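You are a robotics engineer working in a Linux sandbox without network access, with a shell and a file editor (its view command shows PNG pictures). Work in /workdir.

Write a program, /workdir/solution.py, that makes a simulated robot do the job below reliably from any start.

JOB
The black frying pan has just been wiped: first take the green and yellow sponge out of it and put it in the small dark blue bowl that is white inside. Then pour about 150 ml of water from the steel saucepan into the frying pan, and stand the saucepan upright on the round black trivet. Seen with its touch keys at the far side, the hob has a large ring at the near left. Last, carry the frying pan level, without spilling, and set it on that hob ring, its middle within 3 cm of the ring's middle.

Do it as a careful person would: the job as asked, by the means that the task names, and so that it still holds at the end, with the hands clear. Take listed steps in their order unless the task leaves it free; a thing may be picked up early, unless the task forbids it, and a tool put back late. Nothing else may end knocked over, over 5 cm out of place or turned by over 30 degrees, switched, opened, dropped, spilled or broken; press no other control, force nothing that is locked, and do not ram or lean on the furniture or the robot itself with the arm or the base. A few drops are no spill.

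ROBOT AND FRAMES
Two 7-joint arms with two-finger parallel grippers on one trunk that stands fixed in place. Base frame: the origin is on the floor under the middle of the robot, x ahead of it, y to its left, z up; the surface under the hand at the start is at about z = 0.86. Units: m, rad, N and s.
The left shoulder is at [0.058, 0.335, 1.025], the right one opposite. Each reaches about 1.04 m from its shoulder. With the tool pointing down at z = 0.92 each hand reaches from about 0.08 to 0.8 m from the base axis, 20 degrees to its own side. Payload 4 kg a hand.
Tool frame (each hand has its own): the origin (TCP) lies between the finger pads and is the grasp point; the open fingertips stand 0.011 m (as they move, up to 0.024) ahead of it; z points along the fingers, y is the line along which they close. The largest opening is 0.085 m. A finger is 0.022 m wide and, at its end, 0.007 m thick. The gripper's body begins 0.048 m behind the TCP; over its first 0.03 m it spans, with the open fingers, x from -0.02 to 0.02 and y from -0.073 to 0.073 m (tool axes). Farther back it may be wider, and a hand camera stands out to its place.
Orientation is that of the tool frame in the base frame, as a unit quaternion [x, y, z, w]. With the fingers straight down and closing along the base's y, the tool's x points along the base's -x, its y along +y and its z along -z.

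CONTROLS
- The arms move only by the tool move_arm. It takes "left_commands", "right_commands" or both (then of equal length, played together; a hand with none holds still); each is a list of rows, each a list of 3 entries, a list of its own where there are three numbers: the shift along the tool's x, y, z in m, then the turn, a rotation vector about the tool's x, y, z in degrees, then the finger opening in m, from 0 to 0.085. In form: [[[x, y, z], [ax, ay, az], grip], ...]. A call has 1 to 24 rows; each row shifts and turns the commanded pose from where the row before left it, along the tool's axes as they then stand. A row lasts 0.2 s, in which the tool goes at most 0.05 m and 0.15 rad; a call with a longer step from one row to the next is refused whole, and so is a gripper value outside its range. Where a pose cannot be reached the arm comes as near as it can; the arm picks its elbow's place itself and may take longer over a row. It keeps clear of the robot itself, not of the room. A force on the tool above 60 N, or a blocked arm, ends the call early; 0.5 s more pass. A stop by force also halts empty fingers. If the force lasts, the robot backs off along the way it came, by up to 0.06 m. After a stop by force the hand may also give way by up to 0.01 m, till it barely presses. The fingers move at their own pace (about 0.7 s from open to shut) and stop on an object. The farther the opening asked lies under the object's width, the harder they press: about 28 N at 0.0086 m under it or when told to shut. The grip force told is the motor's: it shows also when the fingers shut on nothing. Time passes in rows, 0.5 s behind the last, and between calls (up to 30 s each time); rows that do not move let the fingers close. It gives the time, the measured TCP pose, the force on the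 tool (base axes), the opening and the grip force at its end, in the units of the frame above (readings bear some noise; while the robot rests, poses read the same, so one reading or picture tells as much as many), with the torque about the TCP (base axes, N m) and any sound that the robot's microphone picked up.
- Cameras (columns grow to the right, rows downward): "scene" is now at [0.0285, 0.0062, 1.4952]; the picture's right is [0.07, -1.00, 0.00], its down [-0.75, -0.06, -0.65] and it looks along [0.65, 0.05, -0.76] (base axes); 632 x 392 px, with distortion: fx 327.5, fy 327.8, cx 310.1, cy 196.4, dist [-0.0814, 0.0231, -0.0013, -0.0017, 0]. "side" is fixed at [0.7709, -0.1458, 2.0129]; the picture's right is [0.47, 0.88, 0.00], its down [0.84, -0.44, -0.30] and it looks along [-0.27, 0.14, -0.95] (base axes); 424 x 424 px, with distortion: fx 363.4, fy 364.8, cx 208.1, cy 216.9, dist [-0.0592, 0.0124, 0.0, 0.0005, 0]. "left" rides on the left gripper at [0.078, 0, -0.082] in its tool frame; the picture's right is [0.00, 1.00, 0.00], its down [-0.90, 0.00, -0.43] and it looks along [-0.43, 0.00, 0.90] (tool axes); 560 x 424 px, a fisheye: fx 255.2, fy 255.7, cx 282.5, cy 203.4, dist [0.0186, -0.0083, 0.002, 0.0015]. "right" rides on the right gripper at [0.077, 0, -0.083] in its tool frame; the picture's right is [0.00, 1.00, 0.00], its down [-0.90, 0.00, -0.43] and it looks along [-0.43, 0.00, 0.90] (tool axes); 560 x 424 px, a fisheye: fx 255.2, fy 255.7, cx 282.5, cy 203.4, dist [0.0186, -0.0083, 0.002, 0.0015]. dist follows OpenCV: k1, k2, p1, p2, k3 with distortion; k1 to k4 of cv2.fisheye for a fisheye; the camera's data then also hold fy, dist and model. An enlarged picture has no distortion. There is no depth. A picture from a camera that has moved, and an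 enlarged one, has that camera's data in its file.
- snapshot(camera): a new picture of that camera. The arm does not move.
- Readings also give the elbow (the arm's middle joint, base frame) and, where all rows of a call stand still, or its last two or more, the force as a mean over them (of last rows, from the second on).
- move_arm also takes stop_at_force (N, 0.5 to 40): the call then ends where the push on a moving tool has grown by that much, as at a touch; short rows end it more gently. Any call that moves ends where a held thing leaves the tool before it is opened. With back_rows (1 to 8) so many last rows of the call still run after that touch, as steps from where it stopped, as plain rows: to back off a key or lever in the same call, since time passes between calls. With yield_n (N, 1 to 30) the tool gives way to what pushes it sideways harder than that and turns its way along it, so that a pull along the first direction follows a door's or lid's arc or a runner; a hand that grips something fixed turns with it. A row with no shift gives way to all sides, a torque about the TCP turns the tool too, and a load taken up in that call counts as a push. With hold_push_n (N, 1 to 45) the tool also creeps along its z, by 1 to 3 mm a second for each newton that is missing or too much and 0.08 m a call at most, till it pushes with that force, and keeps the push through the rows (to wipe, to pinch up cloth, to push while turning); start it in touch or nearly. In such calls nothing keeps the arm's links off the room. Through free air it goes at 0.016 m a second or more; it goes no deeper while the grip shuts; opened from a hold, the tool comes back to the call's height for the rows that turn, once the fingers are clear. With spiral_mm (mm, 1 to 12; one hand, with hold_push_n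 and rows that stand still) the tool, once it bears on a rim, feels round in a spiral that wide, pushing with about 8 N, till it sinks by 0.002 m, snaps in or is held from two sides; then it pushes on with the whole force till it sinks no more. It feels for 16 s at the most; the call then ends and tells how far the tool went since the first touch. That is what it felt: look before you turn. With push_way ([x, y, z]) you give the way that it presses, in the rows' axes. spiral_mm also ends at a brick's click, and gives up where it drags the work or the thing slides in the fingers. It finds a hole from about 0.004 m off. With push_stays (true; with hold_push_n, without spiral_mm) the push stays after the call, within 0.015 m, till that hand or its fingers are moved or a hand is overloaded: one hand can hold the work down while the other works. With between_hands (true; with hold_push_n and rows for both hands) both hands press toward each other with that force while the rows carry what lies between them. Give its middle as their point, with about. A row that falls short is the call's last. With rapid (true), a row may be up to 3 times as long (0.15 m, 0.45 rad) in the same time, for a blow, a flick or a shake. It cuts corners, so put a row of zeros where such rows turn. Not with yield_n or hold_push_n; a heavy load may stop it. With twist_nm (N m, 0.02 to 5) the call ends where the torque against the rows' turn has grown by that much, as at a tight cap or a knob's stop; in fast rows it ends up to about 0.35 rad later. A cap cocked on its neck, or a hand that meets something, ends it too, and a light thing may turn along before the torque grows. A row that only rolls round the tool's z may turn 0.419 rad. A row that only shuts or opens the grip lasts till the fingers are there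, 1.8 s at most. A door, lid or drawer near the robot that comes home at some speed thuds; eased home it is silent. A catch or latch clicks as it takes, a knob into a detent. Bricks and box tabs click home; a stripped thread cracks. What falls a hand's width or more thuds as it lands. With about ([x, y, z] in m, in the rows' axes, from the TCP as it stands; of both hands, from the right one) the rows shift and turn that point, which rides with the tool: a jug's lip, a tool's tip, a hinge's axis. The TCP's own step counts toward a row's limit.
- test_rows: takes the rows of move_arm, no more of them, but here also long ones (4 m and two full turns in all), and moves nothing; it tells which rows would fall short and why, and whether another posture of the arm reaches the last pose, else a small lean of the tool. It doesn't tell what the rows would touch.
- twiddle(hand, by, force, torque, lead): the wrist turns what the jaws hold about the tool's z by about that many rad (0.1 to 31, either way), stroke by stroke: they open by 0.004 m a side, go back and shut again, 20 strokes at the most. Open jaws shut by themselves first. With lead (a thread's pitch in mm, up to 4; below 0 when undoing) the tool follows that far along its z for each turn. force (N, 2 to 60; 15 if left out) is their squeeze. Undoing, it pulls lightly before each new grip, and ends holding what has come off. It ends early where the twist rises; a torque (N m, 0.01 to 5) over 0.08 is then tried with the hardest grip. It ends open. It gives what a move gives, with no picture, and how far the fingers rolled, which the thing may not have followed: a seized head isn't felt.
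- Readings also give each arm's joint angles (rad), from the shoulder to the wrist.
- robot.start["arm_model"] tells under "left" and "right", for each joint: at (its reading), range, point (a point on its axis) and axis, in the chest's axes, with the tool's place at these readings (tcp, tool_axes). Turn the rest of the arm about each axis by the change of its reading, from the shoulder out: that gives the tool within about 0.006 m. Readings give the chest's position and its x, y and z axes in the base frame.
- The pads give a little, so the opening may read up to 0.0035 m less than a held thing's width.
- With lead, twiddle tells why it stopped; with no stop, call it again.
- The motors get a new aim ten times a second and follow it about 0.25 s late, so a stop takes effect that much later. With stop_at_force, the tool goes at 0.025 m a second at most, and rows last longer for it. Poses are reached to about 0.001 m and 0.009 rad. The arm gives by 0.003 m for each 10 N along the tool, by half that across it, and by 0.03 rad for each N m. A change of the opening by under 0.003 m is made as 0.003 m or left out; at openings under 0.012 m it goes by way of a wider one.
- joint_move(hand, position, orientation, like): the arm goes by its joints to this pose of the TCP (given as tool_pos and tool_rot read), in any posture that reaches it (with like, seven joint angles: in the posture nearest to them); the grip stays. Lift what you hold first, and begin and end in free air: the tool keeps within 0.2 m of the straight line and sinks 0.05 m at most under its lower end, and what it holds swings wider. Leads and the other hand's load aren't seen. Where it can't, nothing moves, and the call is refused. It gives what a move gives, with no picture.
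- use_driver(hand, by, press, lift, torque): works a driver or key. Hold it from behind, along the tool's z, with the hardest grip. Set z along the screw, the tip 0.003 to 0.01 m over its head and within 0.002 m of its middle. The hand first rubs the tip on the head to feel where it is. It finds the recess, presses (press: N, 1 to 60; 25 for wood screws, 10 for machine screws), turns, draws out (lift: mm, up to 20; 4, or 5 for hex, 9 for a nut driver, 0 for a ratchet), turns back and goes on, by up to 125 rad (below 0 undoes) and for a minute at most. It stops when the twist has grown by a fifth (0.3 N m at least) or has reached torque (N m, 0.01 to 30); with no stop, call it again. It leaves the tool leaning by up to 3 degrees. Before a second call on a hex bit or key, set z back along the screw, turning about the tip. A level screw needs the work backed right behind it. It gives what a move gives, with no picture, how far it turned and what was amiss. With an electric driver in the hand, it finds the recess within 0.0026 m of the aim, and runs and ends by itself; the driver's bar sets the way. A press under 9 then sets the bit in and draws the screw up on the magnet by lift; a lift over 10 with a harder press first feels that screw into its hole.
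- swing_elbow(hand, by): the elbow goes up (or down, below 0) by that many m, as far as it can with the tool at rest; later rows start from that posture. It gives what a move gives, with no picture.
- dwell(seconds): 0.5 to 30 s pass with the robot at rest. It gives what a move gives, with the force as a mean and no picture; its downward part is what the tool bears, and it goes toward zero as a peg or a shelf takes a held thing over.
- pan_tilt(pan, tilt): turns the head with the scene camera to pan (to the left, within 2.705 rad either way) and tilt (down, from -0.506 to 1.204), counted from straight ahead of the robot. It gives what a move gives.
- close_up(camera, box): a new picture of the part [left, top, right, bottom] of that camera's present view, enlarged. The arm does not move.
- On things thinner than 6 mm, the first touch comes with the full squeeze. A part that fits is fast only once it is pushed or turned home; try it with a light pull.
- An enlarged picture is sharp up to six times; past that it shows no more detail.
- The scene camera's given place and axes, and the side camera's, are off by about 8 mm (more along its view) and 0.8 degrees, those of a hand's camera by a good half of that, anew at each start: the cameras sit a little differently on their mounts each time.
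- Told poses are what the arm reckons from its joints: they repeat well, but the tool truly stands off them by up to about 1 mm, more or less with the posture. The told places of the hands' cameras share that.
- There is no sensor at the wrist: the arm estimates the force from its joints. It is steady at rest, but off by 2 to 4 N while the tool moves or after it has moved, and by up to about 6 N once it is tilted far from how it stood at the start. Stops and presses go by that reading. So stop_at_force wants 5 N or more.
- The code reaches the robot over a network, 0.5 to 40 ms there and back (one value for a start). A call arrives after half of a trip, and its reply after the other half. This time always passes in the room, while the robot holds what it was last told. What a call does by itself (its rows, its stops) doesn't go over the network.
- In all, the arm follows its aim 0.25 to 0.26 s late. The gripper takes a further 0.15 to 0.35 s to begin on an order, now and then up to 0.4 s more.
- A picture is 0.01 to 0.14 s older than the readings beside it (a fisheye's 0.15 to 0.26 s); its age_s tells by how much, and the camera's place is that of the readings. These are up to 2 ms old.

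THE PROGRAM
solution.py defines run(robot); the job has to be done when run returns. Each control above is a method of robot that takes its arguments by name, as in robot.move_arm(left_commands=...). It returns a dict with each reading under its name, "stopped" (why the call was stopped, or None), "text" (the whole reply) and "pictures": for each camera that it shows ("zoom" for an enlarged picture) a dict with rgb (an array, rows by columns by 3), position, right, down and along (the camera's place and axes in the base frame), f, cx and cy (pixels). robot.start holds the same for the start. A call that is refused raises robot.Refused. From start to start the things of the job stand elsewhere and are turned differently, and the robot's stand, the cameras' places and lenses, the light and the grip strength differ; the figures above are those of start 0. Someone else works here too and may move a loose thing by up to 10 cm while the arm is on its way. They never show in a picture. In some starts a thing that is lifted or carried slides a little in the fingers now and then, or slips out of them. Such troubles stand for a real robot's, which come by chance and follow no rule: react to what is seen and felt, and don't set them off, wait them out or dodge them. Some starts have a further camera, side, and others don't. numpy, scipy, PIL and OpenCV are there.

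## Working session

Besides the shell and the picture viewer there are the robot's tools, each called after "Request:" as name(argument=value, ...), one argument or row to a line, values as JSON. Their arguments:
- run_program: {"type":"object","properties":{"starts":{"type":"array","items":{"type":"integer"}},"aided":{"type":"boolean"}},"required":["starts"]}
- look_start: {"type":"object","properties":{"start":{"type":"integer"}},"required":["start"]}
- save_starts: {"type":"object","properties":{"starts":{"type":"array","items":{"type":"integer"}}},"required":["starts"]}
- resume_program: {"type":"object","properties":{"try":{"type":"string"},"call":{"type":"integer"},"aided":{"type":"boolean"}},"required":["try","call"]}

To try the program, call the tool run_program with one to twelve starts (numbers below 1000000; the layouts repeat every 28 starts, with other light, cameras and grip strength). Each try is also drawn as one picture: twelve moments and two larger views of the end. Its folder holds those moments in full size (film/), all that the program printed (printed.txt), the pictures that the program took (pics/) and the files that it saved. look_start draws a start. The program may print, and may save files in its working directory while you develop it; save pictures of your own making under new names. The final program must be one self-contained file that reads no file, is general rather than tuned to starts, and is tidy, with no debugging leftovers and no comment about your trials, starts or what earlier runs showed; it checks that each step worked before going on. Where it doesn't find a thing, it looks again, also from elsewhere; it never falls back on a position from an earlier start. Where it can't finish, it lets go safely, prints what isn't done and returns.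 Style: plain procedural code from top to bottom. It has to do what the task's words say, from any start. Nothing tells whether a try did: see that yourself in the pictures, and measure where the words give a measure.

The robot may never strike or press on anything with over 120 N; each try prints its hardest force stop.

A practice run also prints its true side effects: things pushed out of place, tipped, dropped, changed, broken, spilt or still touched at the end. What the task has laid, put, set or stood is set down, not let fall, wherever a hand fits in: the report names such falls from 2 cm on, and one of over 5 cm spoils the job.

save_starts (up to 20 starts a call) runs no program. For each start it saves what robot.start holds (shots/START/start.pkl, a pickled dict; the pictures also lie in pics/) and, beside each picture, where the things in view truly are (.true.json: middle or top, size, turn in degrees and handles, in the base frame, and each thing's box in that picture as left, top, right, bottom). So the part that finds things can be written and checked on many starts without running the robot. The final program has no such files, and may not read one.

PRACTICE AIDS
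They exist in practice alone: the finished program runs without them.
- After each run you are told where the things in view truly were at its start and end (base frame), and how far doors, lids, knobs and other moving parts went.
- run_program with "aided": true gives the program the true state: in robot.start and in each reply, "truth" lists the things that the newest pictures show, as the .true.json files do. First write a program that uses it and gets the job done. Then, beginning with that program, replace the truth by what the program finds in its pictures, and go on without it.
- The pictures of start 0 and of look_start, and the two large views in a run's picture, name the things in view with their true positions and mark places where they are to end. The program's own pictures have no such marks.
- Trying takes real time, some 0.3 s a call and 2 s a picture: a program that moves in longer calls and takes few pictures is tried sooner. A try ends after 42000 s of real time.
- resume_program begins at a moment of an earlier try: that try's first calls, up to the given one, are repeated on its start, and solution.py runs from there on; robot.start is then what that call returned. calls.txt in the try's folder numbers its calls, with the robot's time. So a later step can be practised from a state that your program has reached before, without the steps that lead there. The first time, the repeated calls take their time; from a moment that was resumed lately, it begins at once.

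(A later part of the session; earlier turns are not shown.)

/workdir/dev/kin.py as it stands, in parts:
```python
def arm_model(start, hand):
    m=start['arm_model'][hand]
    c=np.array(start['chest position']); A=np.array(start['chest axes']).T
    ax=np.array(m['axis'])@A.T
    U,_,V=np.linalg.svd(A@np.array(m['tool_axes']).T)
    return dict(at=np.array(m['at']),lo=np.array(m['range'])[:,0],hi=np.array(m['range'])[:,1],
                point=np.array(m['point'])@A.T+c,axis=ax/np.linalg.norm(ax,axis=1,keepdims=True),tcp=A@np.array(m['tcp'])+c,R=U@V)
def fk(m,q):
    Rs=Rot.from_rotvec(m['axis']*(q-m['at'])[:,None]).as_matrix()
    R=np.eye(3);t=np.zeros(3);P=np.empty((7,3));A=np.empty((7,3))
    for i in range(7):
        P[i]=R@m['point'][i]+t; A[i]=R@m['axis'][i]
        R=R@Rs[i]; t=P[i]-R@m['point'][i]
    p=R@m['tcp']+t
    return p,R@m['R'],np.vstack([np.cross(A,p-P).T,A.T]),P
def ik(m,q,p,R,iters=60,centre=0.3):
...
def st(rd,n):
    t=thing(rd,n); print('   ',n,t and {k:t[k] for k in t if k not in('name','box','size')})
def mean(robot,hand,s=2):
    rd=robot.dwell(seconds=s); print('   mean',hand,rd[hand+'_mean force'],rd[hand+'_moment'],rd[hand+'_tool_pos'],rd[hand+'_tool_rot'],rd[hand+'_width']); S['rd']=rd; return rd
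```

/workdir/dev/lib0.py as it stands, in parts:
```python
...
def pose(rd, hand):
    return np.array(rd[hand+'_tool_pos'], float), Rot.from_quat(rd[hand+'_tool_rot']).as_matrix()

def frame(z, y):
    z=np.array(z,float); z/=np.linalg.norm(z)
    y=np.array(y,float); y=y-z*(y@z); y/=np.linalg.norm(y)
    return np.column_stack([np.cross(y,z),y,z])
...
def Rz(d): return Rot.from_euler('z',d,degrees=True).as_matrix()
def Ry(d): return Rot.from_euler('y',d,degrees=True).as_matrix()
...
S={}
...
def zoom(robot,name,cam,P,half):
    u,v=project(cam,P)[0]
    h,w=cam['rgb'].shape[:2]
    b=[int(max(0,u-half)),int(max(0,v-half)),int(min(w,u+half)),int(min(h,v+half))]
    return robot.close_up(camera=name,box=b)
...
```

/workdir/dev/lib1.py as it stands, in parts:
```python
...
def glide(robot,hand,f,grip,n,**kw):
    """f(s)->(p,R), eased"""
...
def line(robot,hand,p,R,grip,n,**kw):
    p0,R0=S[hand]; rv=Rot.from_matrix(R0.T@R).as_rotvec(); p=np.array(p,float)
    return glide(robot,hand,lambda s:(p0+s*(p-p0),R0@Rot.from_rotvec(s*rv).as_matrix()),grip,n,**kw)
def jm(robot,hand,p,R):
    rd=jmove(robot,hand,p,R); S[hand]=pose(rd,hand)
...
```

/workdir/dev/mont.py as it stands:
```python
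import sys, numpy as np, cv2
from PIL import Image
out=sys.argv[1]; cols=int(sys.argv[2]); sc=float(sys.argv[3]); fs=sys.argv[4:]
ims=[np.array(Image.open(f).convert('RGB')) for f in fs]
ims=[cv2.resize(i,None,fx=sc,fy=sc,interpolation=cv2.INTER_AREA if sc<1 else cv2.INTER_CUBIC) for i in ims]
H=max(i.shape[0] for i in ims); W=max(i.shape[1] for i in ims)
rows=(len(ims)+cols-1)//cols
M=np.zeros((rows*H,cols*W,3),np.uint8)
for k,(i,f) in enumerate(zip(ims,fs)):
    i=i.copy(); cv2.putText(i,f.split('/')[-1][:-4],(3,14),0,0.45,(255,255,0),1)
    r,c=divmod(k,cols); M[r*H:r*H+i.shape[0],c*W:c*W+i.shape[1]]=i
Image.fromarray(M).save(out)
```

```bash
cd /workdir; cat > dev/tq.py <<'E'
exec(open('/workdir/dev/lib0.py').read()); exec(open('/workdir/dev/kin.py').read())
import re,sys
np.set_printoptions(precision=2,suppress=True,linewidth=170,floatmode='fixed',sign=' ')
s0=pickle.load(open('/workdir/shots/0/start.pkl','rb')); m=arm_model(s0,'left')
D={}
for l in open(sys.argv[1]):
    if l.startswith('  L '):
        tag=l.split()[1]; v=[np.array(eval(x)) for x in re.findall(r'\[.*?\]',l)]
        p,R,J,P=fk(m,v[2]); D.setdefault(tag,[]).append(J.T@np.r_[v[0],v[1]])
r=-0.113*np.array([np.cos(np.radians(105)),np.sin(np.radians(105)),0])
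unit=J.T@np.r_[[0,0,-1],np.cross(r,[0,0,-1])]
print('unit',unit)
ref=np.mean(D['25'],0)
for k,v in D.items():
    d=np.mean(v,0)-ref
    print(f'{k:5}',d,np.round(102*d[[1,2,3,4,5]]/unit[[1,2,3,4,5]]).astype(int))
E
python3 dev/tq.py runs/008_start0/printed.txt; cd runs/008_start0/pics;  python3 /workdir/dev/mont.py /workdir/dev/m.png 3 0.8 064_left.png 122_left.png 139_left.png 155_left.png 172_left.png $(ls *zoom.png|tail -1)
```

```text
unit [ 0.00  0.07  0.31  0.30  0.09  0.19 -0.00]
a     [ 0.55 -0.09 -0.58 -0.17 -0.15 -0.06 -0.01] [-126 -193  -58 -171  -31]
b     [ 0.55 -0.09 -0.58 -0.16 -0.15 -0.06 -0.01] [-122 -194  -55 -172  -30]
jm    [ 0.47  0.01 -0.47  0.19 -0.19  0.07 -0.04] [  12 -157   66 -213   38]
down  [ 0.48  0.00 -0.45  0.23 -0.18  0.10 -0.03] [   5 -149   80 -200   53]
shut  [ 0.46  0.01 -0.44  0.22 -0.19  0.07 -0.05] [   9 -146   75 -214   40]
lift  [ 0.41 -0.09 -0.57 -0.10 -0.20 -0.07 -0.04] [-127 -189  -35 -218  -36]
over  [-0.23 -0.03  0.14 -0.00  0.01  0.13 -0.01] [-47  46  -2   9  68]
25    [ 0.00  0.00  0.00  0.00  0.00  0.00  0.00] [ 0  0  0  0  0]
27    [ 0.00 -0.02 -0.02 -0.01  0.01 -0.03  0.01] [-28  -8  -4  12 -14]
29    [ 0.05  0.04 -0.06  0.05 -0.01 -0.03  0.02] [ 62 -18  17 -12 -13]
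31    [ 0.26 -0.10 -0.30  0.16 -0.06 -0.01  0.00] [-139  -99   55  -62   -6]
33    [ 0.26 -0.09 -0.31  0.16 -0.07 -0.02 -0.00] [-132 -102   57  -73  -10]
35    [ 0.28 -0.07 -0.32  0.25 -0.09 -0.00 -0.02] [ -99 -105   88 -104   -2]
37    [ 0.28 -0.06 -0.32  0.26 -0.11 -0.00 -0.03] [ -80 -105   91 -119   -2]
39    [ 0.17  0.01 -0.12  0.36 -0.10  0.06 -0.06] [   8  -40  124 -106   34]
41    [ 0.17 -0.09 -0.26  0.18 -0.15  0.00 -0.09] [-119  -87   62 -168    0]
43    [ 0.19 -0.09 -0.28  0.21 -0.15  0.01 -0.08] [-119  -93   72 -170    4]
45    [ 0.19 -0.08 -0.24  0.26 -0.15  0.04 -0.09] [-109  -78   88 -166   21]
47    [ 0.20 -0.04 -0.06  0.43 -0.10  0.14 -0.10] [ -56  -21  147 -114   75]
49    [ 0.20 -0.02  0.05  0.54 -0.06  0.22 -0.10] [-22  16 188 -72 117]
51    [ 0.23  0.00  0.07  0.58 -0.06  0.23 -0.10] [  5  22 201 -62 124]
53    [ 0.24  0.01  0.10  0.56 -0.03  0.22 -0.09] [ 16  34 193 -36 119]
55    [ 0.25  0.01  0.09  0.56 -0.03  0.23 -0.08] [ 15  30 194 -32 124]
57    [ 0.23  0.03  0.16  0.59 -0.01  0.26 -0.08] [ 41  52 204 -13 140]
59    [ 0.23  0.03  0.18  0.62  0.01  0.27 -0.07] [  47   60  213    9  144]
61    [ 0.24  0.07  0.25  0.69  0.02  0.33 -0.08] [  93   83  238   21  174]
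63    [ 0.24  0.09  0.37  0.81  0.05  0.40 -0.09] [ 131  123  279   51  214]
65    [ 0.21  0.11  0.46  0.86  0.07  0.44 -0.09] [ 156  153  298   76  232]
67    [ 0.17  0.12  0.55  0.92  0.09  0.49 -0.09] [ 175  181  317  106  258]
back  [ 0.03  0.33  0.96  1.53  0.18  0.81 -0.07] [ 461  318  528  195  427]
```

View /workdir/dev/m.png

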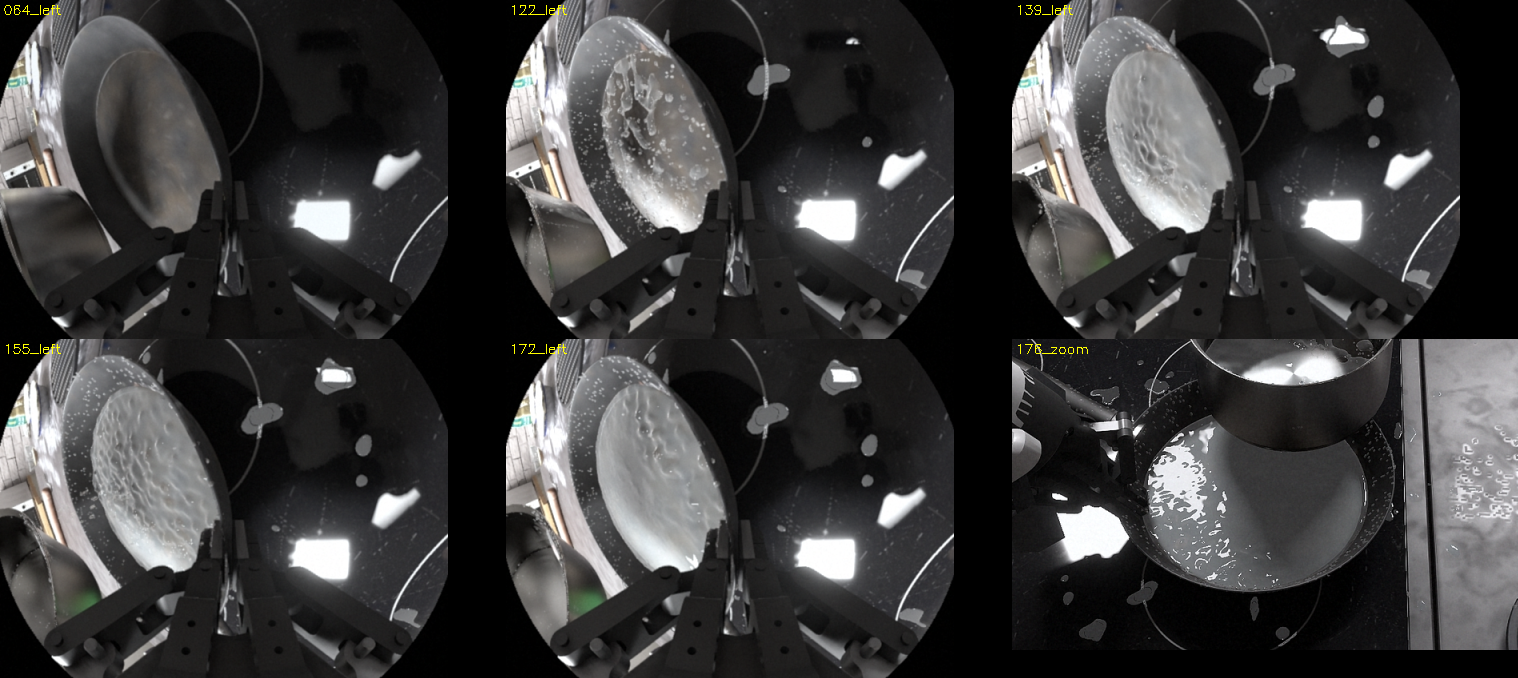

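```bash
cd /workdir; cat > dev/k2.py <<'E'
exec(open('/workdir/dev/lib0.py').read()); exec(open('/workdir/dev/kin.py').read())
np.set_printoptions(precision=2,suppress=True,linewidth=150)
s0=pickle.load(open('/workdir/shots/0/start.pkl','rb')); m=arm_model(s0,'right')
def U(a): return Rz(a)@[1.,0,0]
HEEL=np.array([-0.082,0,0])
def tool(heel,phi,th,side):
    Ro=Rz(phi)@Ry(-th); c=heel-Ro@HEEL
    return c+Ro@[0.082,0,0.068],Ro@frame([0,0,-1],[side,0,0])
def wrist(p,R): return np.linalg.norm(p-0.3095*R[:,2]-[0.06,-0.335,1.025])
for fp in ([0.596,0.075],[0.646,0.025],[0.546,-0.025],[0.7,0.1]):
  print(fp)
  for phi in (-45,-30,-15,0,15,30):
    out=[]
    for th,z in ((0,0.925),(15,0.925),(25,0.925),(30,0.925),(30,0.885),(40,0.885),(55,0.885),(70,0.885)):
        out.append(wrist(*tool(np.r_[fp,z]+0.03*U(phi),phi,th,1)))
    qs=[]
    for side in (1,-1):
        q=np.array([0.5,0.6,0,1.3,0,1.2,0.5 if side==1 else -2.5])
        for th in (35,45,55,65):
            q,e=ik(m,q,*tool(np.r_[fp,0.885]+0.03*U(phi),phi,th,side))
        qs.append(q)
    print('  ',phi,np.round(out,3).tolist(),qs[0])
E
python3 dev/k2.py
```

```text
[0.596, 0.075]
   -45 [0.778, 0.758, 0.746, 0.74, 0.725, 0.716, 0.708, 0.707] [ 1.14  1.09  0.52  0.62  0.68  1.6  -0.09]
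   -30 [0.819, 0.778, 0.75, 0.737, 0.721, 0.695, 0.662, 0.639] [ 1.23  0.9   0.51  1.05  0.79  1.21 -0.16]
   -15 [0.854, 0.795, 0.754, 0.733, 0.717, 0.675, 0.618, 0.572] [ 1.3   0.77  0.56  1.35  0.93  0.86 -0.2 ]
   0 [0.882, 0.809, 0.757, 0.73, 0.714, 0.659, 0.579, 0.51] [ 1.38  0.69  0.72  1.58  1.09  0.47 -0.26]
   15 [0.901, 0.819, 0.759, 0.728, 0.712, 0.647, 0.551, 0.461] [ 1.53  0.75  1.13  1.75  0.95 -0.09 -0.09]
   30 [0.911, 0.824, 0.76, 0.727, 0.711, 0.641, 0.535, 0.434] [ 1.22  0.56  0.74  1.82  0.45 -0.29  0.79]
[0.646, 0.025]
   -45 [0.806, 0.778, 0.759, 0.751, 0.735, 0.719, 0.702, 0.693] [ 1.06  1.05  0.54  0.72  0.68  1.46 -0.08]
   -30 [0.845, 0.797, 0.763, 0.747, 0.731, 0.699, 0.656, 0.624] [ 1.15  0.88  0.55  1.11  0.8   1.08 -0.13]
   -15 [0.878, 0.813, 0.767, 0.744, 0.728, 0.681, 0.614, 0.558] [ 1.22  0.76  0.63  1.4   0.93  0.71 -0.17]
   0 [0.903, 0.826, 0.77, 0.741, 0.725, 0.666, 0.579, 0.501] [ 1.32  0.72  0.87  1.61  1.03  0.26 -0.18]
   15 [0.918, 0.834, 0.772, 0.739, 0.724, 0.656, 0.555, 0.46] [ 1.32  0.7   1.02  1.74  0.66 -0.17  0.32]
   30 [0.924, 0.837, 0.772, 0.739, 0.723, 0.652, 0.545, 0.443] [ 0.77  0.51  0.31  1.78  0.33 -0.28  1.13]
[0.546, -0.025]
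   -45 [0.704, 0.676, 0.659, 0.651, 0.633, 0.619, 0.604, 0.598] [ 1.24  0.79  0.5   1.28  0.81  1.35 -0.35]
   -30 [0.742, 0.695, 0.663, 0.647, 0.629, 0.599, 0.559, 0.531] [ 1.31  0.66  0.52  1.55  0.97  1.06 -0.39]
   -15 [0.773, 0.711, 0.667, 0.644, 0.626, 0.58, 0.517, 0.465] [ 1.38  0.55  0.61  1.77  1.19  0.77 -0.47]
   0 [0.797, 0.723, 0.669, 0.642, 0.623, 0.566, 0.481, 0.405] [ 1.52  0.51  0.88  1.96  1.58  0.4  -0.71]
   15 [0.813, 0.731, 0.671, 0.64, 0.622, 0.556, 0.456, 0.36] [ 1.7   0.74  1.47  2.09  0.81 -0.39  0.11]
   30 [0.819, 0.734, 0.672, 0.639, 0.621, 0.552, 0.445, 0.34] [ 1.07  0.32  0.61  2.13  0.28 -0.42  1.17]
[0.7, 0.1]
   -45 [0.877, 0.853, 0.838, 0.83, 0.816, 0.804, 0.79, 0.783] [ 0.85  1.24  2.4   0.03 -1.3   1.8  -0.06]
   -30 [0.919, 0.873, 0.842, 0.827, 0.813, 0.783, 0.744, 0.715] [ 1.08  1.45  2.31  0.45 -1.18  1.48  0.51]
   -15 [0.954, 0.891, 0.846, 0.823, 0.809, 0.764, 0.7, 0.648] [ 1.32  1.29  1.64  0.95 -0.65  0.87  0.77]
   0 [0.981, 0.904, 0.849, 0.82, 0.806, 0.748, 0.664, 0.59] [ 1.33  1.04  1.21  1.23 -0.36  0.4   0.92]
   15 [0.999, 0.913, 0.851, 0.819, 0.804, 0.738, 0.638, 0.547] [ 1.17  0.81  0.81  1.4  -0.23  0.06  1.19]
   30 [1.006, 0.917, 0.852, 0.818, 0.804, 0.733, 0.626, 0.526] [ 0.71  0.67  0.16  1.45 -0.18 -0.1   1.63]
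```

```bash
cd /workdir; sed -n 25,38p runs/008_start0/calls.txt | tr '\n' ';'; cat > dev/e6.py <<'E'
def run(robot):
    S['rd']=robot.start
    for h in('left','right'): S[h]=pose(robot.start,h)
    spot=np.array([0.46,0.06,0])
    p,Rf=S['left']
    line(robot,'left',p-[0,0,0.014],Rf,0.0,8)
    line(robot,'left',*S['left'],0.035,5)
    line(robot,'left',p-0.12*Rf[:,2],Rf,0.035,10)
    line(robot,'left',[0.4,0.4,1.12],Rf,0.085,10)
    c=np.array([0.59,-0.22,0.86]); phi=-55
    G=(np.array([0.082,0,0.068]),frame([0,0,-1],[1,0,0]))
    def tool(c,Ro): return c+Ro@G[0],Ro@G[1]
    g,R=tool(c,Rz(phi))
    jm(robot,'right',g+[0,0,0.13],R)
    robot.snapshot(camera='right')
    line(robot,'right',g,R,0.04,12)
    line(robot,'right',g,R,0.0,5)
    def pics(tag):
        print('PICS',tag)
        rd=robot.snapshot(camera='right')
        robot.close_up(camera='right',box=[270,40,560,260])
        rd=robot.snapshot(camera='scene'); st(rd,'saucepan')
        p,R=S['right']; zoom(robot,'scene',rd['pictures']['scene'],p-0.082*R[:,1],50)
    pics('standing')
    line(robot,'right',g+[0,0,0.08],R,0.0,20)
    HEEL=np.array([-0.082,0,0]); phi=-15
    def pour(th,z):
        Ro=Rz(phi)@Ry(-th); heel=spot+0.04*U(phi)+[0,0,z]
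        return tool(heel-Ro@HEEL,Ro)
    line(robot,'right',*pour(0,0.94),0.0,24); robot.dwell(seconds=3); pics('up')
    glide(robot,'right',lambda s:pour(30*s,0.94),0.0,20)
    glide(robot,'right',lambda s:pour(30+8*s,0.94-0.055*s),0.0,12); robot.dwell(seconds=2); pics('38')
    glide(robot,'right',lambda s:pour(38+12*s,0.885),0.0,24); robot.dwell(seconds=2); pics('50')
    robot.dwell(seconds=4)
    glide(robot,'right',lambda s:pour(50-12*s,0.885),0.0,10); robot.dwell(seconds=2); pics('38b')
    glide(robot,'right',lambda s:pour(38-8*s,0.885+0.055*s),0.0,12)
    glide(robot,'right',lambda s:pour(30-30*s,0.94),0.0,20); robot.dwell(seconds=3); pics('up b')
E
cat dev/lib0.py dev/kin.py dev/lib1.py dev/e6.py > solution.py
```

```text
25 50.8 s joint_move;26 50.8 s snapshot;27 53.8 s move_arm;28 53.8 s snapshot;29 55.7 s move_arm;30 55.7 s snapshot;31 57.8 s move_arm;32 57.9 s snapshot;33 61.6 s move_arm;34 61.6 s snapshot;35 63.2 s dwell;36 64.7 s dwell;37 71.5 s joint_move;38 73.0 s dwell;
```

Request:
resume_program(
  try="runs/008_start0",
  call=35,
  aided=true,
)

```text
start 0: the program crashed; ended at 94 s after 14 calls; force stops 0; side effects: saucepan is still touched; picture: runs/009_start0/film.png
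truly, at the start (base frame, m): sponge middle [0.596, 0.074, 0.886]; navy flowered bowl middle [0.939, 0.106, 0.89], turned 13.0 degrees; saucepan middle [0.59, -0.303, 0.909], turned -90.0 degrees; frying pan middle [0.621, 0.145, 0.903], turned 70.0 degrees; trivet top [0.331, -0.236, 0.878], turned -46.0 degrees; hob back right ring top [0.398, 0.37, 0.866], turned 90.0 degrees; trivet middle [0.331, -0.236, 0.869], turned -46.0 degrees
truly, at the end (base frame, m): sponge middle [0.953, 0.103, 0.916]; navy flowered bowl middle [0.939, 0.106, 0.89], turned 13.0 degrees; saucepan middle [0.634, -0.054, 0.989], turned -52.0 degrees; frying pan middle [0.486, 0.132, 0.903], turned 70.0 degrees; trivet top [0.331, -0.236, 0.878], turned -46.0 degrees; hob back right ring top [0.398, 0.37, 0.866], turned 90.0 degrees; hob power key middle [0.764, 0.092, 0.866], slid to -0.0 (shut 0.0, open 0.002); hob minus key middle [0.764, 0.132, 0.866], slid to -0.0 (shut 0.0, open 0.002); hob plus key middle [0.764, 0.172, 0.866], slid to -0.0 (shut 0.0, open 0.002); hob one zone key middle [0.764, 0.232, 0.866], slid to -0.0 (shut 0.0, open 0.002); hob two zone key middle [0.764, 0.272, 0.866], slid to -0.0 (shut 0.0, open 0.002); hob three zone key middle [0.764, 0.312, 0.866], slid to -0.0 (shut 0.0, open 0.002); hob four zone key middle [0.764, 0.352, 0.866], slid to -0.0 (shut 0.0, open 0.002); trivet middle [0.331, -0.236, 0.869], turned -46.0 degrees
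truly, parts that move: hob power key slides from 0 (shut) to 2 (open) mm: -0 at the start, -0 to -0 on the way, -0 at the end; hob minus key slides from 0 (shut) to 2 (open) mm: -0 at the start, -0 to -0 on the way, -0 at the end; hob plus key slides from 0 (shut) to 2 (open) mm: -0 at the start, -0 to -0 on the way, -0 at the end; hob one zone key slides from 0 (shut) to 2 (open) mm: -0 at the start, -0 to -0 on the way, -0 at the end; hob two zone key slides from 0 (shut) to 2 (open) mm: -0 at the start, -0 to -0 on the way, -0 at the end; hob three zone key slides from 0 (shut) to 2 (open) mm: -0 at the start, -0 to -0 on the way, -0 at the end; hob four zone key slides from 0 (shut) to 2 (open) mm: -0 at the start, -0 to -0 on the way, -0 at the end
left 65.3 None [0.4309 0.1696 0.8987] err [-0.0001  0.0001  0.0005] [0. 0. 0.] [0.3, -0.7, -2.9] 0.004 [-0.808, 0.705, -1.201, 2.145, 0.372, 0.438, 2.37]
left 67.6 None [0.4309 0.1696 0.8987] err [-0.0001  0.0001  0.0005] [-0.14 -0.02  0.01] [0.5, 0.3, 1.4] 0.0348 [-0.808, 0.705, -1.201, 2.145, 0.372, 0.438, 2.37]
left 70.1 None [0.4143 0.2308 1.0149] err [-0.0002  0.0002  0.0008] [0. 0. 0.] [1.6, -1.1, -0.5] 0.0348 [-1.244, 0.625, -1.602, 1.979, 0.197, 0.874, 2.519]
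left 72.6 None [0.3995 0.4005 1.1203] err [-0.0005  0.0005  0.0003] [-0.14 -0.02  0.01] [0.9, -0.3, -1.7] 0.0852 [-1.562, 0.745, -1.761, 1.573, 0.227, 1.466, 2.726]
jmove right 79.4 [0.6367, -0.2876, 1.0576] [0.003, 0.691, -0.171, 0.834, 0.11, 1.627, 0.485] [ 0.01  0.69 -0.15  0.84  0.09  1.62  0.49] None
right 82.4 None [ 0.6381 -0.2863  0.9291] err [0.0011 0.0009 0.0011] [-0.04 -0.25 -0.2 ] [0.1, -0.1, 1.3] 0.0404 [-0.009, 0.738, -0.166, 1.161, 0.119, 1.248, 0.456]
right 84.5 None [ 0.6382 -0.2861  0.9292] err [0.0012 0.0011 0.0012] [ 1.28  0.52 -0.67] [2.2, 0.5, 1.3] 0.004 [-0.023, 0.749, -0.173, 1.143, 0.099, 1.267, 0.463]
PICS standing
    saucepan {'centre': [0.59, -0.303, 0.909], 'yaw': -90.0, 'tilt': 0, 'foot_top_z': [0.86, 0.958], 'handles': [[0.591, -0.412, 0.945]]}
right 89.1 None [ 0.6386 -0.2865  1.0094] err [0.0016 0.0007 0.0014] [-0.22 -0.43 -0.09] [1.2, 0.3, -8.9] 0.004 [0.0, 0.691, -0.168, 0.986, 0.112, 1.466, 0.469]
right 93.8 None [ 0.6598 -0.0108  1.0105] err [ 0.0028 -0.018   0.0025] [ 0.61 -0.98 -2.98] [0.9, 0.2, -10.4] 0.004 [0.485, 1.152, -0.197, 0.023, 0.194, 1.948, 0.768]
Traceback (most recent call last):
  File "solution.py", line 151, in run
    line(robot,'right',*pour(0,0.94),0.0,24); robot.dwell(seconds=3); pics('up')
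    ~~~~^^^^^^^^^^^^^^^^^^^^^^^^^^^^^^^^^^^^
  File "solution.py", line 115, in line
    return glide(robot,hand,lambda s:(p0+s*(p-p0),R0@Rot.from_rotvec(s*rv).as_matrix()),grip,n,**kw)
  File "solution.py", line 111, in glide
    if np.linalg.norm(p1-p0)>0.012: raise RuntimeError('fell short')
                                    ^^^^^^^^^^^^^^^^^^^^^^^^^^^^^^^^
RuntimeError: fell short
```

```bash
cd /workdir; sed -i 's/heel=spot+0.04\*U(phi)+\[0,0,z\]/heel=spot+(0.04-0.11*max(0,1-th\/30))*U(phi)+[0,0,z]/' dev/e6.py; cat dev/lib0.py dev/kin.py dev/lib1.py dev/e6.py > solution.py
```

```text
(no output)
```

Request:
resume_program(
  try="runs/008_start0",
  call=35,
  aided=true,
)

```text
start 0: the program ran to its end; ended at 139 s after 46 calls; force stops 0; side effects: spilled 47 ml or g; saucepan is still touched; something was spilt; picture: runs/010_start0/film.png
truly, at the start (base frame, m): sponge middle [0.596, 0.074, 0.886]; navy flowered bowl middle [0.939, 0.106, 0.89], turned 13.0 degrees; saucepan middle [0.59, -0.303, 0.909], turned -90.0 degrees; frying pan middle [0.621, 0.145, 0.903], turned 70.0 degrees; trivet top [0.331, -0.236, 0.878], turned -46.0 degrees; hob back right ring top [0.398, 0.37, 0.866], turned 90.0 degrees; trivet middle [0.331, -0.236, 0.869], turned -46.0 degrees
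truly, at the end (base frame, m): sponge middle [0.953, 0.103, 0.916]; navy flowered bowl middle [0.939, 0.106, 0.89], turned 13.0 degrees; saucepan middle [0.529, -0.007, 0.988], turned -49.0 degrees; frying pan middle [0.485, 0.132, 0.903], turned 70.0 degrees; trivet top [0.331, -0.236, 0.878], turned -46.0 degrees; hob back right ring top [0.398, 0.37, 0.866], turned 90.0 degrees; hob power key middle [0.764, 0.092, 0.866], slid to -0.0 (shut 0.0, open 0.002); hob minus key middle [0.764, 0.132, 0.866], slid to -0.0 (shut 0.0, open 0.002); hob plus key middle [0.764, 0.172, 0.866], slid to -0.0 (shut 0.0, open 0.002); hob one zone key middle [0.764, 0.232, 0.866], slid to -0.0 (shut 0.0, open 0.002); hob two zone key middle [0.764, 0.272, 0.866], slid to -0.0 (shut 0.0, open 0.002); hob three zone key middle [0.764, 0.312, 0.866], slid to -0.0 (shut 0.0, open 0.002); trivet middle [0.331, -0.236, 0.869], turned -46.0 degrees; hob four zone key middle [0.764, 0.352, 0.866], slid to -0.0 (shut 0.0, open 0.002)
truly, parts that move: hob plus key slides from 0 (shut) to 2 (open) mm: -0 at the start, -0 to -0 on the way, -0 at the end; hob minus key slides from 0 (shut) to 2 (open) mm: -0 at the start, -0 to -0 on the way, -0 at the end; hob one zone key slides from 0 (shut) to 2 (open) mm: -0 at the start, -0 to -0 on the way, -0 at the end; hob power key slides from 0 (shut) to 2 (open) mm: -0 at the start, -0 to -0 on the way, -0 at the end; hob two zone key slides from 0 (shut) to 2 (open) mm: -0 at the start, -0 to -0 on the way, -0 at the end; hob three zone key slides from 0 (shut) to 2 (open) mm: -0 at the start, -0 to -0 on the way, -0 at the end; hob four zone key slides from 0 (shut) to 2 (open) mm: -0 at the start, -0 to -0 on the way, -0 at the end
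6] err [ 0.0001 -0.0003  0.0006] [-0.18 -0.18 -0.09] [0.2, -1.2, 0.7] 0.0404 [0.009, 0.735, -0.127, 1.166, 0.093, 1.243, 0.475]
right 84.7 None [ 0.6372 -0.2873  0.9288] err [ 0.0002 -0.0001  0.0008] [ 1.13  0.6  -0.67] [3.2, 0.3, 2.0] 0.004 [-0.007, 0.744, -0.136, 1.148, 0.073, 1.262, 0.482]
PICS standing
    saucepan {'centre': [0.59, -0.303, 0.909], 'yaw': -90.0, 'tilt': 0, 'foot_top_z': [0.86, 0.958], 'handles': [[0.591, -0.413, 0.945]]}
right 90.1 None [ 0.6367 -0.287   1.009 ] err [-0.0003  0.0002  0.001 ] [-0.44 -0.14 -0.2 ] [0.0, -0.6, -9.2] 0.004 [0.019, 0.684, -0.127, 0.995, 0.091, 1.463, 0.48]
right 96.2 None [0.5522 0.0361 1.0065] err [ 0.0014  0.0004 -0.0015] [-0.32  0.04 -0.27] [0.7, -1.3, -10.0] 0.004 [0.543, 0.812, -0.276, 0.78, 0.202, 1.573, 0.569]
PICS up
    saucepan {'centre': [0.528, -0.007, 0.987], 'yaw': -49.0, 'tilt': 3, 'foot_top_z': [0.928, 1.046], 'handles': [[0.598, -0.089, 1.028]]}
right 104.5 None [0.6043 0.0221 1.0801] err [ 0.0013  0.0004 -0.0008] [-0.24 -0.14 -0.2 ] [-0.7, -1.7, -10.4] 0.004 [0.731, 0.621, -0.108, 1.016, 0.548, 1.281, 0.396]
right 108.1 None [0.5848 0.028  1.0396] err [0.0018 0.001  0.    ] [-0.51 -0.35 -0.38] [0.0, -1.8, -10.8] 0.004 [0.86, 0.586, -0.03, 1.286, 0.719, 1.087, 0.134]
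PICS 38
    saucepan {'centre': [0.575, -0.02, 1.016], 'yaw': -57.0, 'tilt': 41, 'foot_top_z': [0.852, 1.18], 'handles': [[0.602, -0.09, 1.104]]}
right 116.1 None [0.552  0.0366 1.0539] err [ 0.0019  0.0008 -0.0004] [-0.2  -0.03 -0.16] [-0.9, -0.5, -11.1] 0.0036 [1.056, 0.543, 0.061, 1.461, 0.951, 1.065, -0.161]
PICS 50
    saucepan {'centre': [0.547, -0.012, 1.032], 'yaw': -63.0, 'tilt': 53, 'foot_top_z': [0.849, 1.215], 'handles': [[0.556, -0.078, 1.126]]}
right 125.7 None [0.5848 0.0275 1.0396] err [0.0018 0.0005 0.    ] [-0.14 -0.48 -0.25] [-0.2, 0.0, -11.3] 0.004 [0.859, 0.581, -0.03, 1.295, 0.723, 1.077, 0.129]
PICS 38b
    saucepan {'centre': [0.575, -0.02, 1.016], 'yaw': -57.0, 'tilt': 41, 'foot_top_z': [0.853, 1.179], 'handles': [[0.602, -0.09, 1.103]]}
right 131.3 None [0.6049 0.0224 1.0814] err [0.0019 0.0007 0.0005] [-0.08 -0.34 -0.24] [0.6, -0.1, -9.8] 0.004 [0.731, 0.62, -0.106, 1.016, 0.548, 1.279, 0.396]
right 135.8 None [0.5536 0.0358 1.0078] err [ 0.0028  0.0001 -0.0002] [-0.5  -0.1  -0.27] [0.9, -0.6, -9.3] 0.004 [0.546, 0.815, -0.267, 0.768, 0.201, 1.581, 0.572]
PICS up b
    saucepan {'centre': [0.529, -0.007, 0.988], 'yaw': -49.0, 'tilt': 3, 'foot_top_z': [0.928, 1.047], 'handles': [[0.598, -0.089, 1.03]]}
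```

```bash
cd /workdir/runs/010_start0/pics; ls *.png | tr '\n' ' '; R=($(ls *right.png)); Z=($(ls *zoom.png)); python3 /workdir/dev/mont.py /workdir/dev/m.png 3 0.85 ${R[-5]} ${Z[2]} ${Z[3]} ${R[-3]} ${Z[6]} ${Z[7]} ${R[-1]} ${Z[10]} ${Z[11]}
```

```text
053_right.png 057_right.png 058_zoom.png 059_scene.png 060_zoom.png 066_right.png 067_zoom.png 068_scene.png 069_zoom.png 074_right.png 075_zoom.png 076_scene.png 077_zoom.png 081_right.png 082_zoom.png 083_scene.png 084_zoom.png 089_right.png 090_zoom.png 091_scene.png 092_zoom.png 097_right.png 098_zoom.png 099_scene.png 100_zoom.png 
```

View /workdir/dev/m.png

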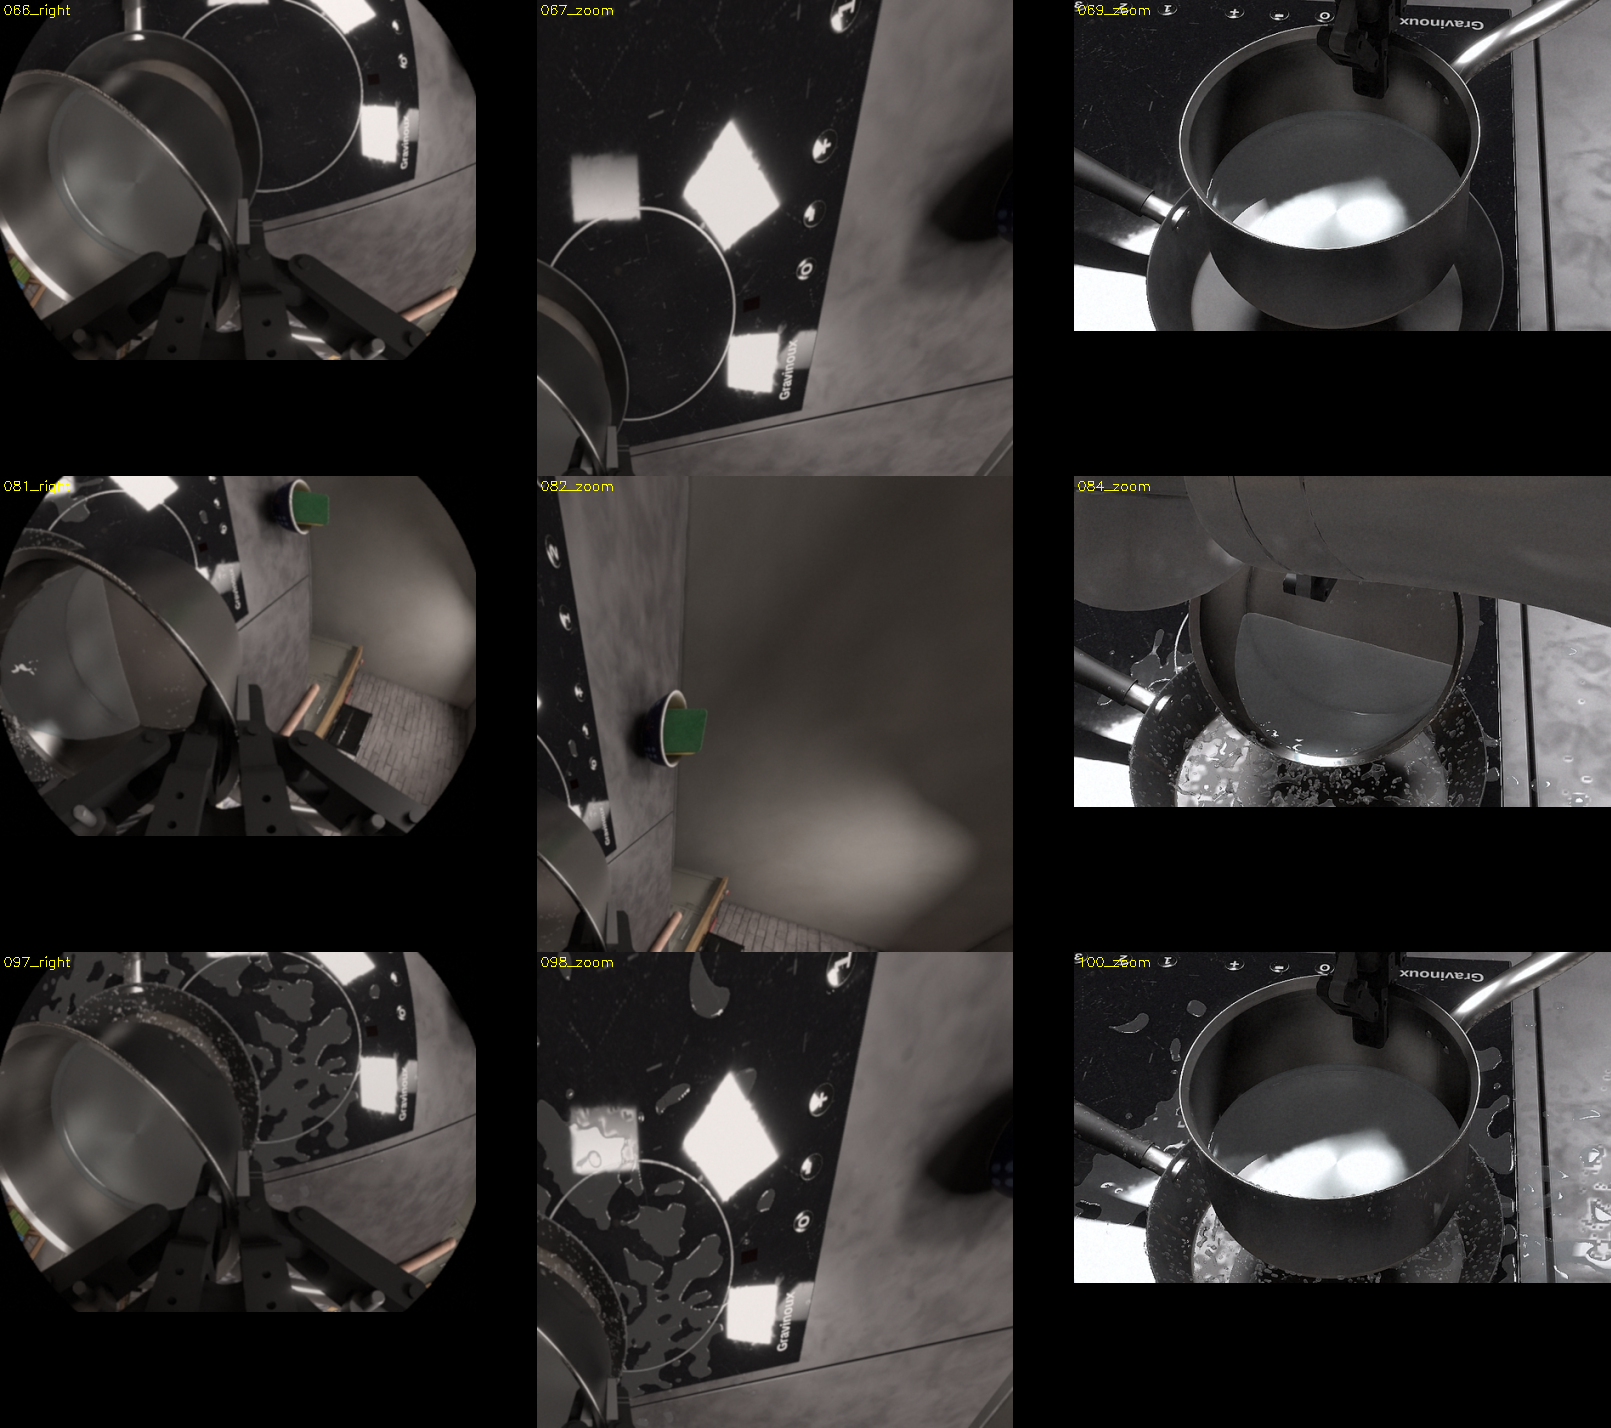

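```bash
cd /workdir; sed -n 36,70p runs/010_start0/calls.txt | tr '\n' ';'; cat > dev/e7.py <<'E'
def run(robot):
    S['rd']=robot.start
    for h in('left','right'): S[h]=pose(robot.start,h)
    spot=np.array([0.46,0.06,0])
    R=frame([0,-0.64,-0.77],[1,0,0])
    jm(robot,'left',[0.43,0.3,1.08],R)
    line(robot,'left',[0.43,0.25,0.965],R,0.085,10)
    G=(np.array([0.082,0,0.068]),frame([0,0,-1],[1,0,0]))
    def tool(c,Ro): return c+Ro@G[0],Ro@G[1]
    HEEL=np.array([-0.082,0,0]); phi=-15
    def pour(th,z):
        Ro=Rz(phi)@Ry(-th); heel=spot+(0.04-0.11*max(0,1-th/30))*U(phi)+[0,0,z]
        return tool(heel-Ro@HEEL,Ro)
    cam=robot.snapshot(camera='left')['pictures']['left']
    th=38
    while th<51:
        glide(robot,'right',lambda s:pour(th+s,0.885),0.0,2); th+=1
        if th>=42: zoom(robot,'left',cam,spot+[0,0,0.91],130)
E
cat dev/lib0.py dev/kin.py dev/lib1.py dev/e7.py > solution.py
```

```text
36 65.3 s move_arm;37 67.8 s move_arm;38 70.3 s move_arm;39 72.8 s move_arm;40 79.6 s joint_move;41 79.6 s snapshot;42 82.6 s move_arm;43 84.7 s move_arm;44 84.7 s snapshot;45 84.8 s close_up;46 84.8 s snapshot;47 84.8 s close_up;48 90.1 s move_arm;49 96.2 s move_arm;50 99.7 s dwell;51 99.7 s snapshot;52 99.7 s close_up;53 99.7 s snapshot;54 99.8 s close_up;55 104.5 s move_arm;56 108.1 s move_arm;57 110.7 s dwell;58 110.7 s snapshot;59 110.7 s close_up;60 110.7 s snapshot;61 110.8 s close_up;62 116.1 s move_arm;63 118.6 s dwell;64 118.6 s snapshot;65 118.6 s close_up;66 118.7 s snapshot;67 118.7 s close_up;68 123.2 s dwell;69 125.7 s move_arm;70 128.2 s dwell;
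```

Request:
resume_program(
  try="runs/010_start0",
  call=57,
)

```text
start 0: the program ran to its end; ended at 137 s after 26 calls; force stops 0; side effects: saucepan tipped; spilled 16 ml or g; saucepan is still touched; something was spilt; picture: runs/011_start0/film.png
truly, at the start (base frame, m): sponge middle [0.596, 0.074, 0.886]; navy flowered bowl middle [0.939, 0.106, 0.89], turned 13.0 degrees; saucepan middle [0.59, -0.303, 0.909], turned -90.0 degrees; frying pan middle [0.621, 0.145, 0.903], turned 70.0 degrees; trivet top [0.331, -0.236, 0.878], turned -46.0 degrees; hob back right ring top [0.398, 0.37, 0.866], turned 90.0 degrees; trivet middle [0.331, -0.236, 0.869], turned -46.0 degrees
truly, at the end (base frame, m): sponge middle [0.953, 0.103, 0.916]; navy flowered bowl middle [0.939, 0.106, 0.89], turned 13.0 degrees; saucepan middle [0.543, -0.013, 1.032], turned -63.0 degrees; frying pan middle [0.485, 0.132, 0.903], turned 70.0 degrees; trivet top [0.331, -0.236, 0.878], turned -46.0 degrees; hob back right ring top [0.398, 0.37, 0.866], turned 90.0 degrees; hob power key middle [0.764, 0.092, 0.866], slid to -0.0 (shut 0.0, open 0.002); hob minus key middle [0.764, 0.132, 0.866], slid to -0.0 (shut 0.0, open 0.002); hob plus key middle [0.764, 0.172, 0.866], slid to -0.0 (shut 0.0, open 0.002); hob one zone key middle [0.764, 0.232, 0.866], slid to -0.0 (shut 0.0, open 0.002); hob two zone key middle [0.764, 0.272, 0.866], slid to -0.0 (shut 0.0, open 0.002); hob three zone key middle [0.764, 0.312, 0.866], slid to -0.0 (shut 0.0, open 0.002); hob four zone key middle [0.764, 0.352, 0.866], slid to -0.0 (shut 0.0, open 0.002); trivet middle [0.331, -0.236, 0.869], turned -46.0 degrees
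truly, parts that move: hob plus key slides from 0 (shut) to 2 (open) mm: -0 at the start, -0 to -0 on the way, -0 at the end; hob minus key slides from 0 (shut) to 2 (open) mm: -0 at the start, -0 to -0 on the way, -0 at the end; hob one zone key slides from 0 (shut) to 2 (open) mm: -0 at the start, -0 to -0 on the way, -0 at the end; hob power key slides from 0 (shut) to 2 (open) mm: -0 at the start, -0 to -0 on the way, -0 at the end; hob two zone key slides from 0 (shut) to 2 (open) mm: -0 at the start, -0 to -0 on the way, -0 at the end; hob three zone key slides from 0 (shut) to 2 (open) mm: -0 at the start, -0 to -0 on the way, -0 at the end; hob four zone key slides from 0 (shut) to 2 (open) mm: -0 at the start, -0 to -0 on the way, -0 at the end
jmove left 122.0 [0.43, 0.2996, 1.0801] [-0.278, 0.269, 0.194, 1.67, -0.653, 1.576, -0.979] [-0.27  0.27  0.21  1.67 -0.66  1.58 -0.97] None
left 124.5 None [0.4305 0.25   0.9644] err [ 0.0005  0.     -0.0006] [ 0.04 -0.15  0.06] [-1.2, -0.8, 1.2] 0.0852 [-0.206, 0.38, 0.14, 1.937, -0.756, 1.218, -0.813]
right 125.5 None [0.5802 0.0277 1.0416] err [-0.0002 -0.      0.0005] [0.21 0.24 0.15] [1.7, 0.0, -12.0] 0.004 [0.864, 0.567, -0.031, 1.314, 0.726, 1.068, 0.122]
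right 126.4 None [0.5776 0.0288 1.0423] err [-0.0002  0.0004 -0.0002] [0.06 0.31 0.22] [-0.4, -1.3, -12.1] 0.004 [0.883, 0.565, -0.023, 1.328, 0.749, 1.066, 0.099]
right 127.5 None [0.5748 0.0289 1.0438] err [-0.0003 -0.0003 -0.0001] [0.15 0.23 0.29] [-0.2, 0.3, -12.2] 0.004 [0.897, 0.559, -0.014, 1.347, 0.766, 1.058, 0.075]
right 128.4 None [0.5724 0.0296 1.0452] err [-0.     -0.0003 -0.0001] [-0.1   0.08  0.34] [-0.3, -0.6, -11.9] 0.004 [0.918, 0.555, -0.003, 1.361, 0.789, 1.058, 0.049]
right 129.3 None [0.5693 0.031  1.0464] err [-0.0004  0.0004 -0.0002] [0.28 0.04 0.34] [-0.1, -0.4, -11.9] 0.004 [0.935, 0.55, 0.003, 1.379, 0.81, 1.051, 0.019]
right 130.3 None [0.5666 0.0309 1.0485] err [-0.0004 -0.0004  0.0007] [-0.02 -0.06  0.27] [0.0, -0.3, -12.7] 0.004 [0.953, 0.545, 0.012, 1.393, 0.833, 1.051, -0.005]
right 131.2 None [0.5641 0.0318 1.0486] err [-0.0001 -0.0003 -0.0004] [0.19 0.55 0.27] [-0.4, 0.7, -11.7] 0.004 [0.963, 0.543, 0.016, 1.403, 0.843, 1.051, -0.021]
right 132.2 None [0.5615 0.0327 1.0503] err [ 0.0001 -0.0001  0.0001] [0.18 0.27 0.32] [-0.4, 0.4, -11.5] 0.004 [0.983, 0.539, 0.026, 1.417, 0.867, 1.051, -0.051]
right 133.1 None [0.5586 0.0333 1.0512] err [-0.     -0.0003 -0.0001] [-0.01  0.38  0.27] [0.8, -0.9, -12.2] 0.0036 [1.0, 0.539, 0.033, 1.429, 0.887, 1.054, -0.073]
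right 134.2 None [0.5556 0.0336 1.0523] err [-0.0002 -0.0007 -0.0001] [0.36 0.01 0.22] [-0.7, 1.4, -12.8] 0.0036 [1.019, 0.534, 0.044, 1.452, 0.915, 1.047, -0.113]
right 135.2 None [0.5527 0.0343 1.0524] err [-0.0003 -0.0008 -0.001 ] [0.11 0.13 0.31] [-1.2, -0.4, -12.0] 0.0036 [1.037, 0.532, 0.051, 1.466, 0.934, 1.049, -0.136]
right 136.1 None [0.5506 0.0354 1.0542] err [ 0.0005 -0.0004 -0.0001] [0.09 0.44 0.32] [-0.1, -1.0, -11.1] 0.0036 [1.051, 0.534, 0.056, 1.47, 0.946, 1.058, -0.15]
right 137.1 None [0.5474 0.036  1.0545] err [ 0.0001 -0.0006 -0.0007] [0.13 0.26 0.29] [-1.0, -0.9, -12.0] 0.0036 [1.068, 0.532, 0.065, 1.487, 0.969, 1.058, -0.183]
```

```bash
cd /workdir/runs/011_start0/pics; Z=($(ls *zoom.png)); python3 /workdir/dev/mont.py /workdir/dev/m.png 3 0.8 ${Z[1]} ${Z[3]} ${Z[4]} ${Z[5]} ${Z[7]} ${Z[9]}
```

```text
(no output)
```

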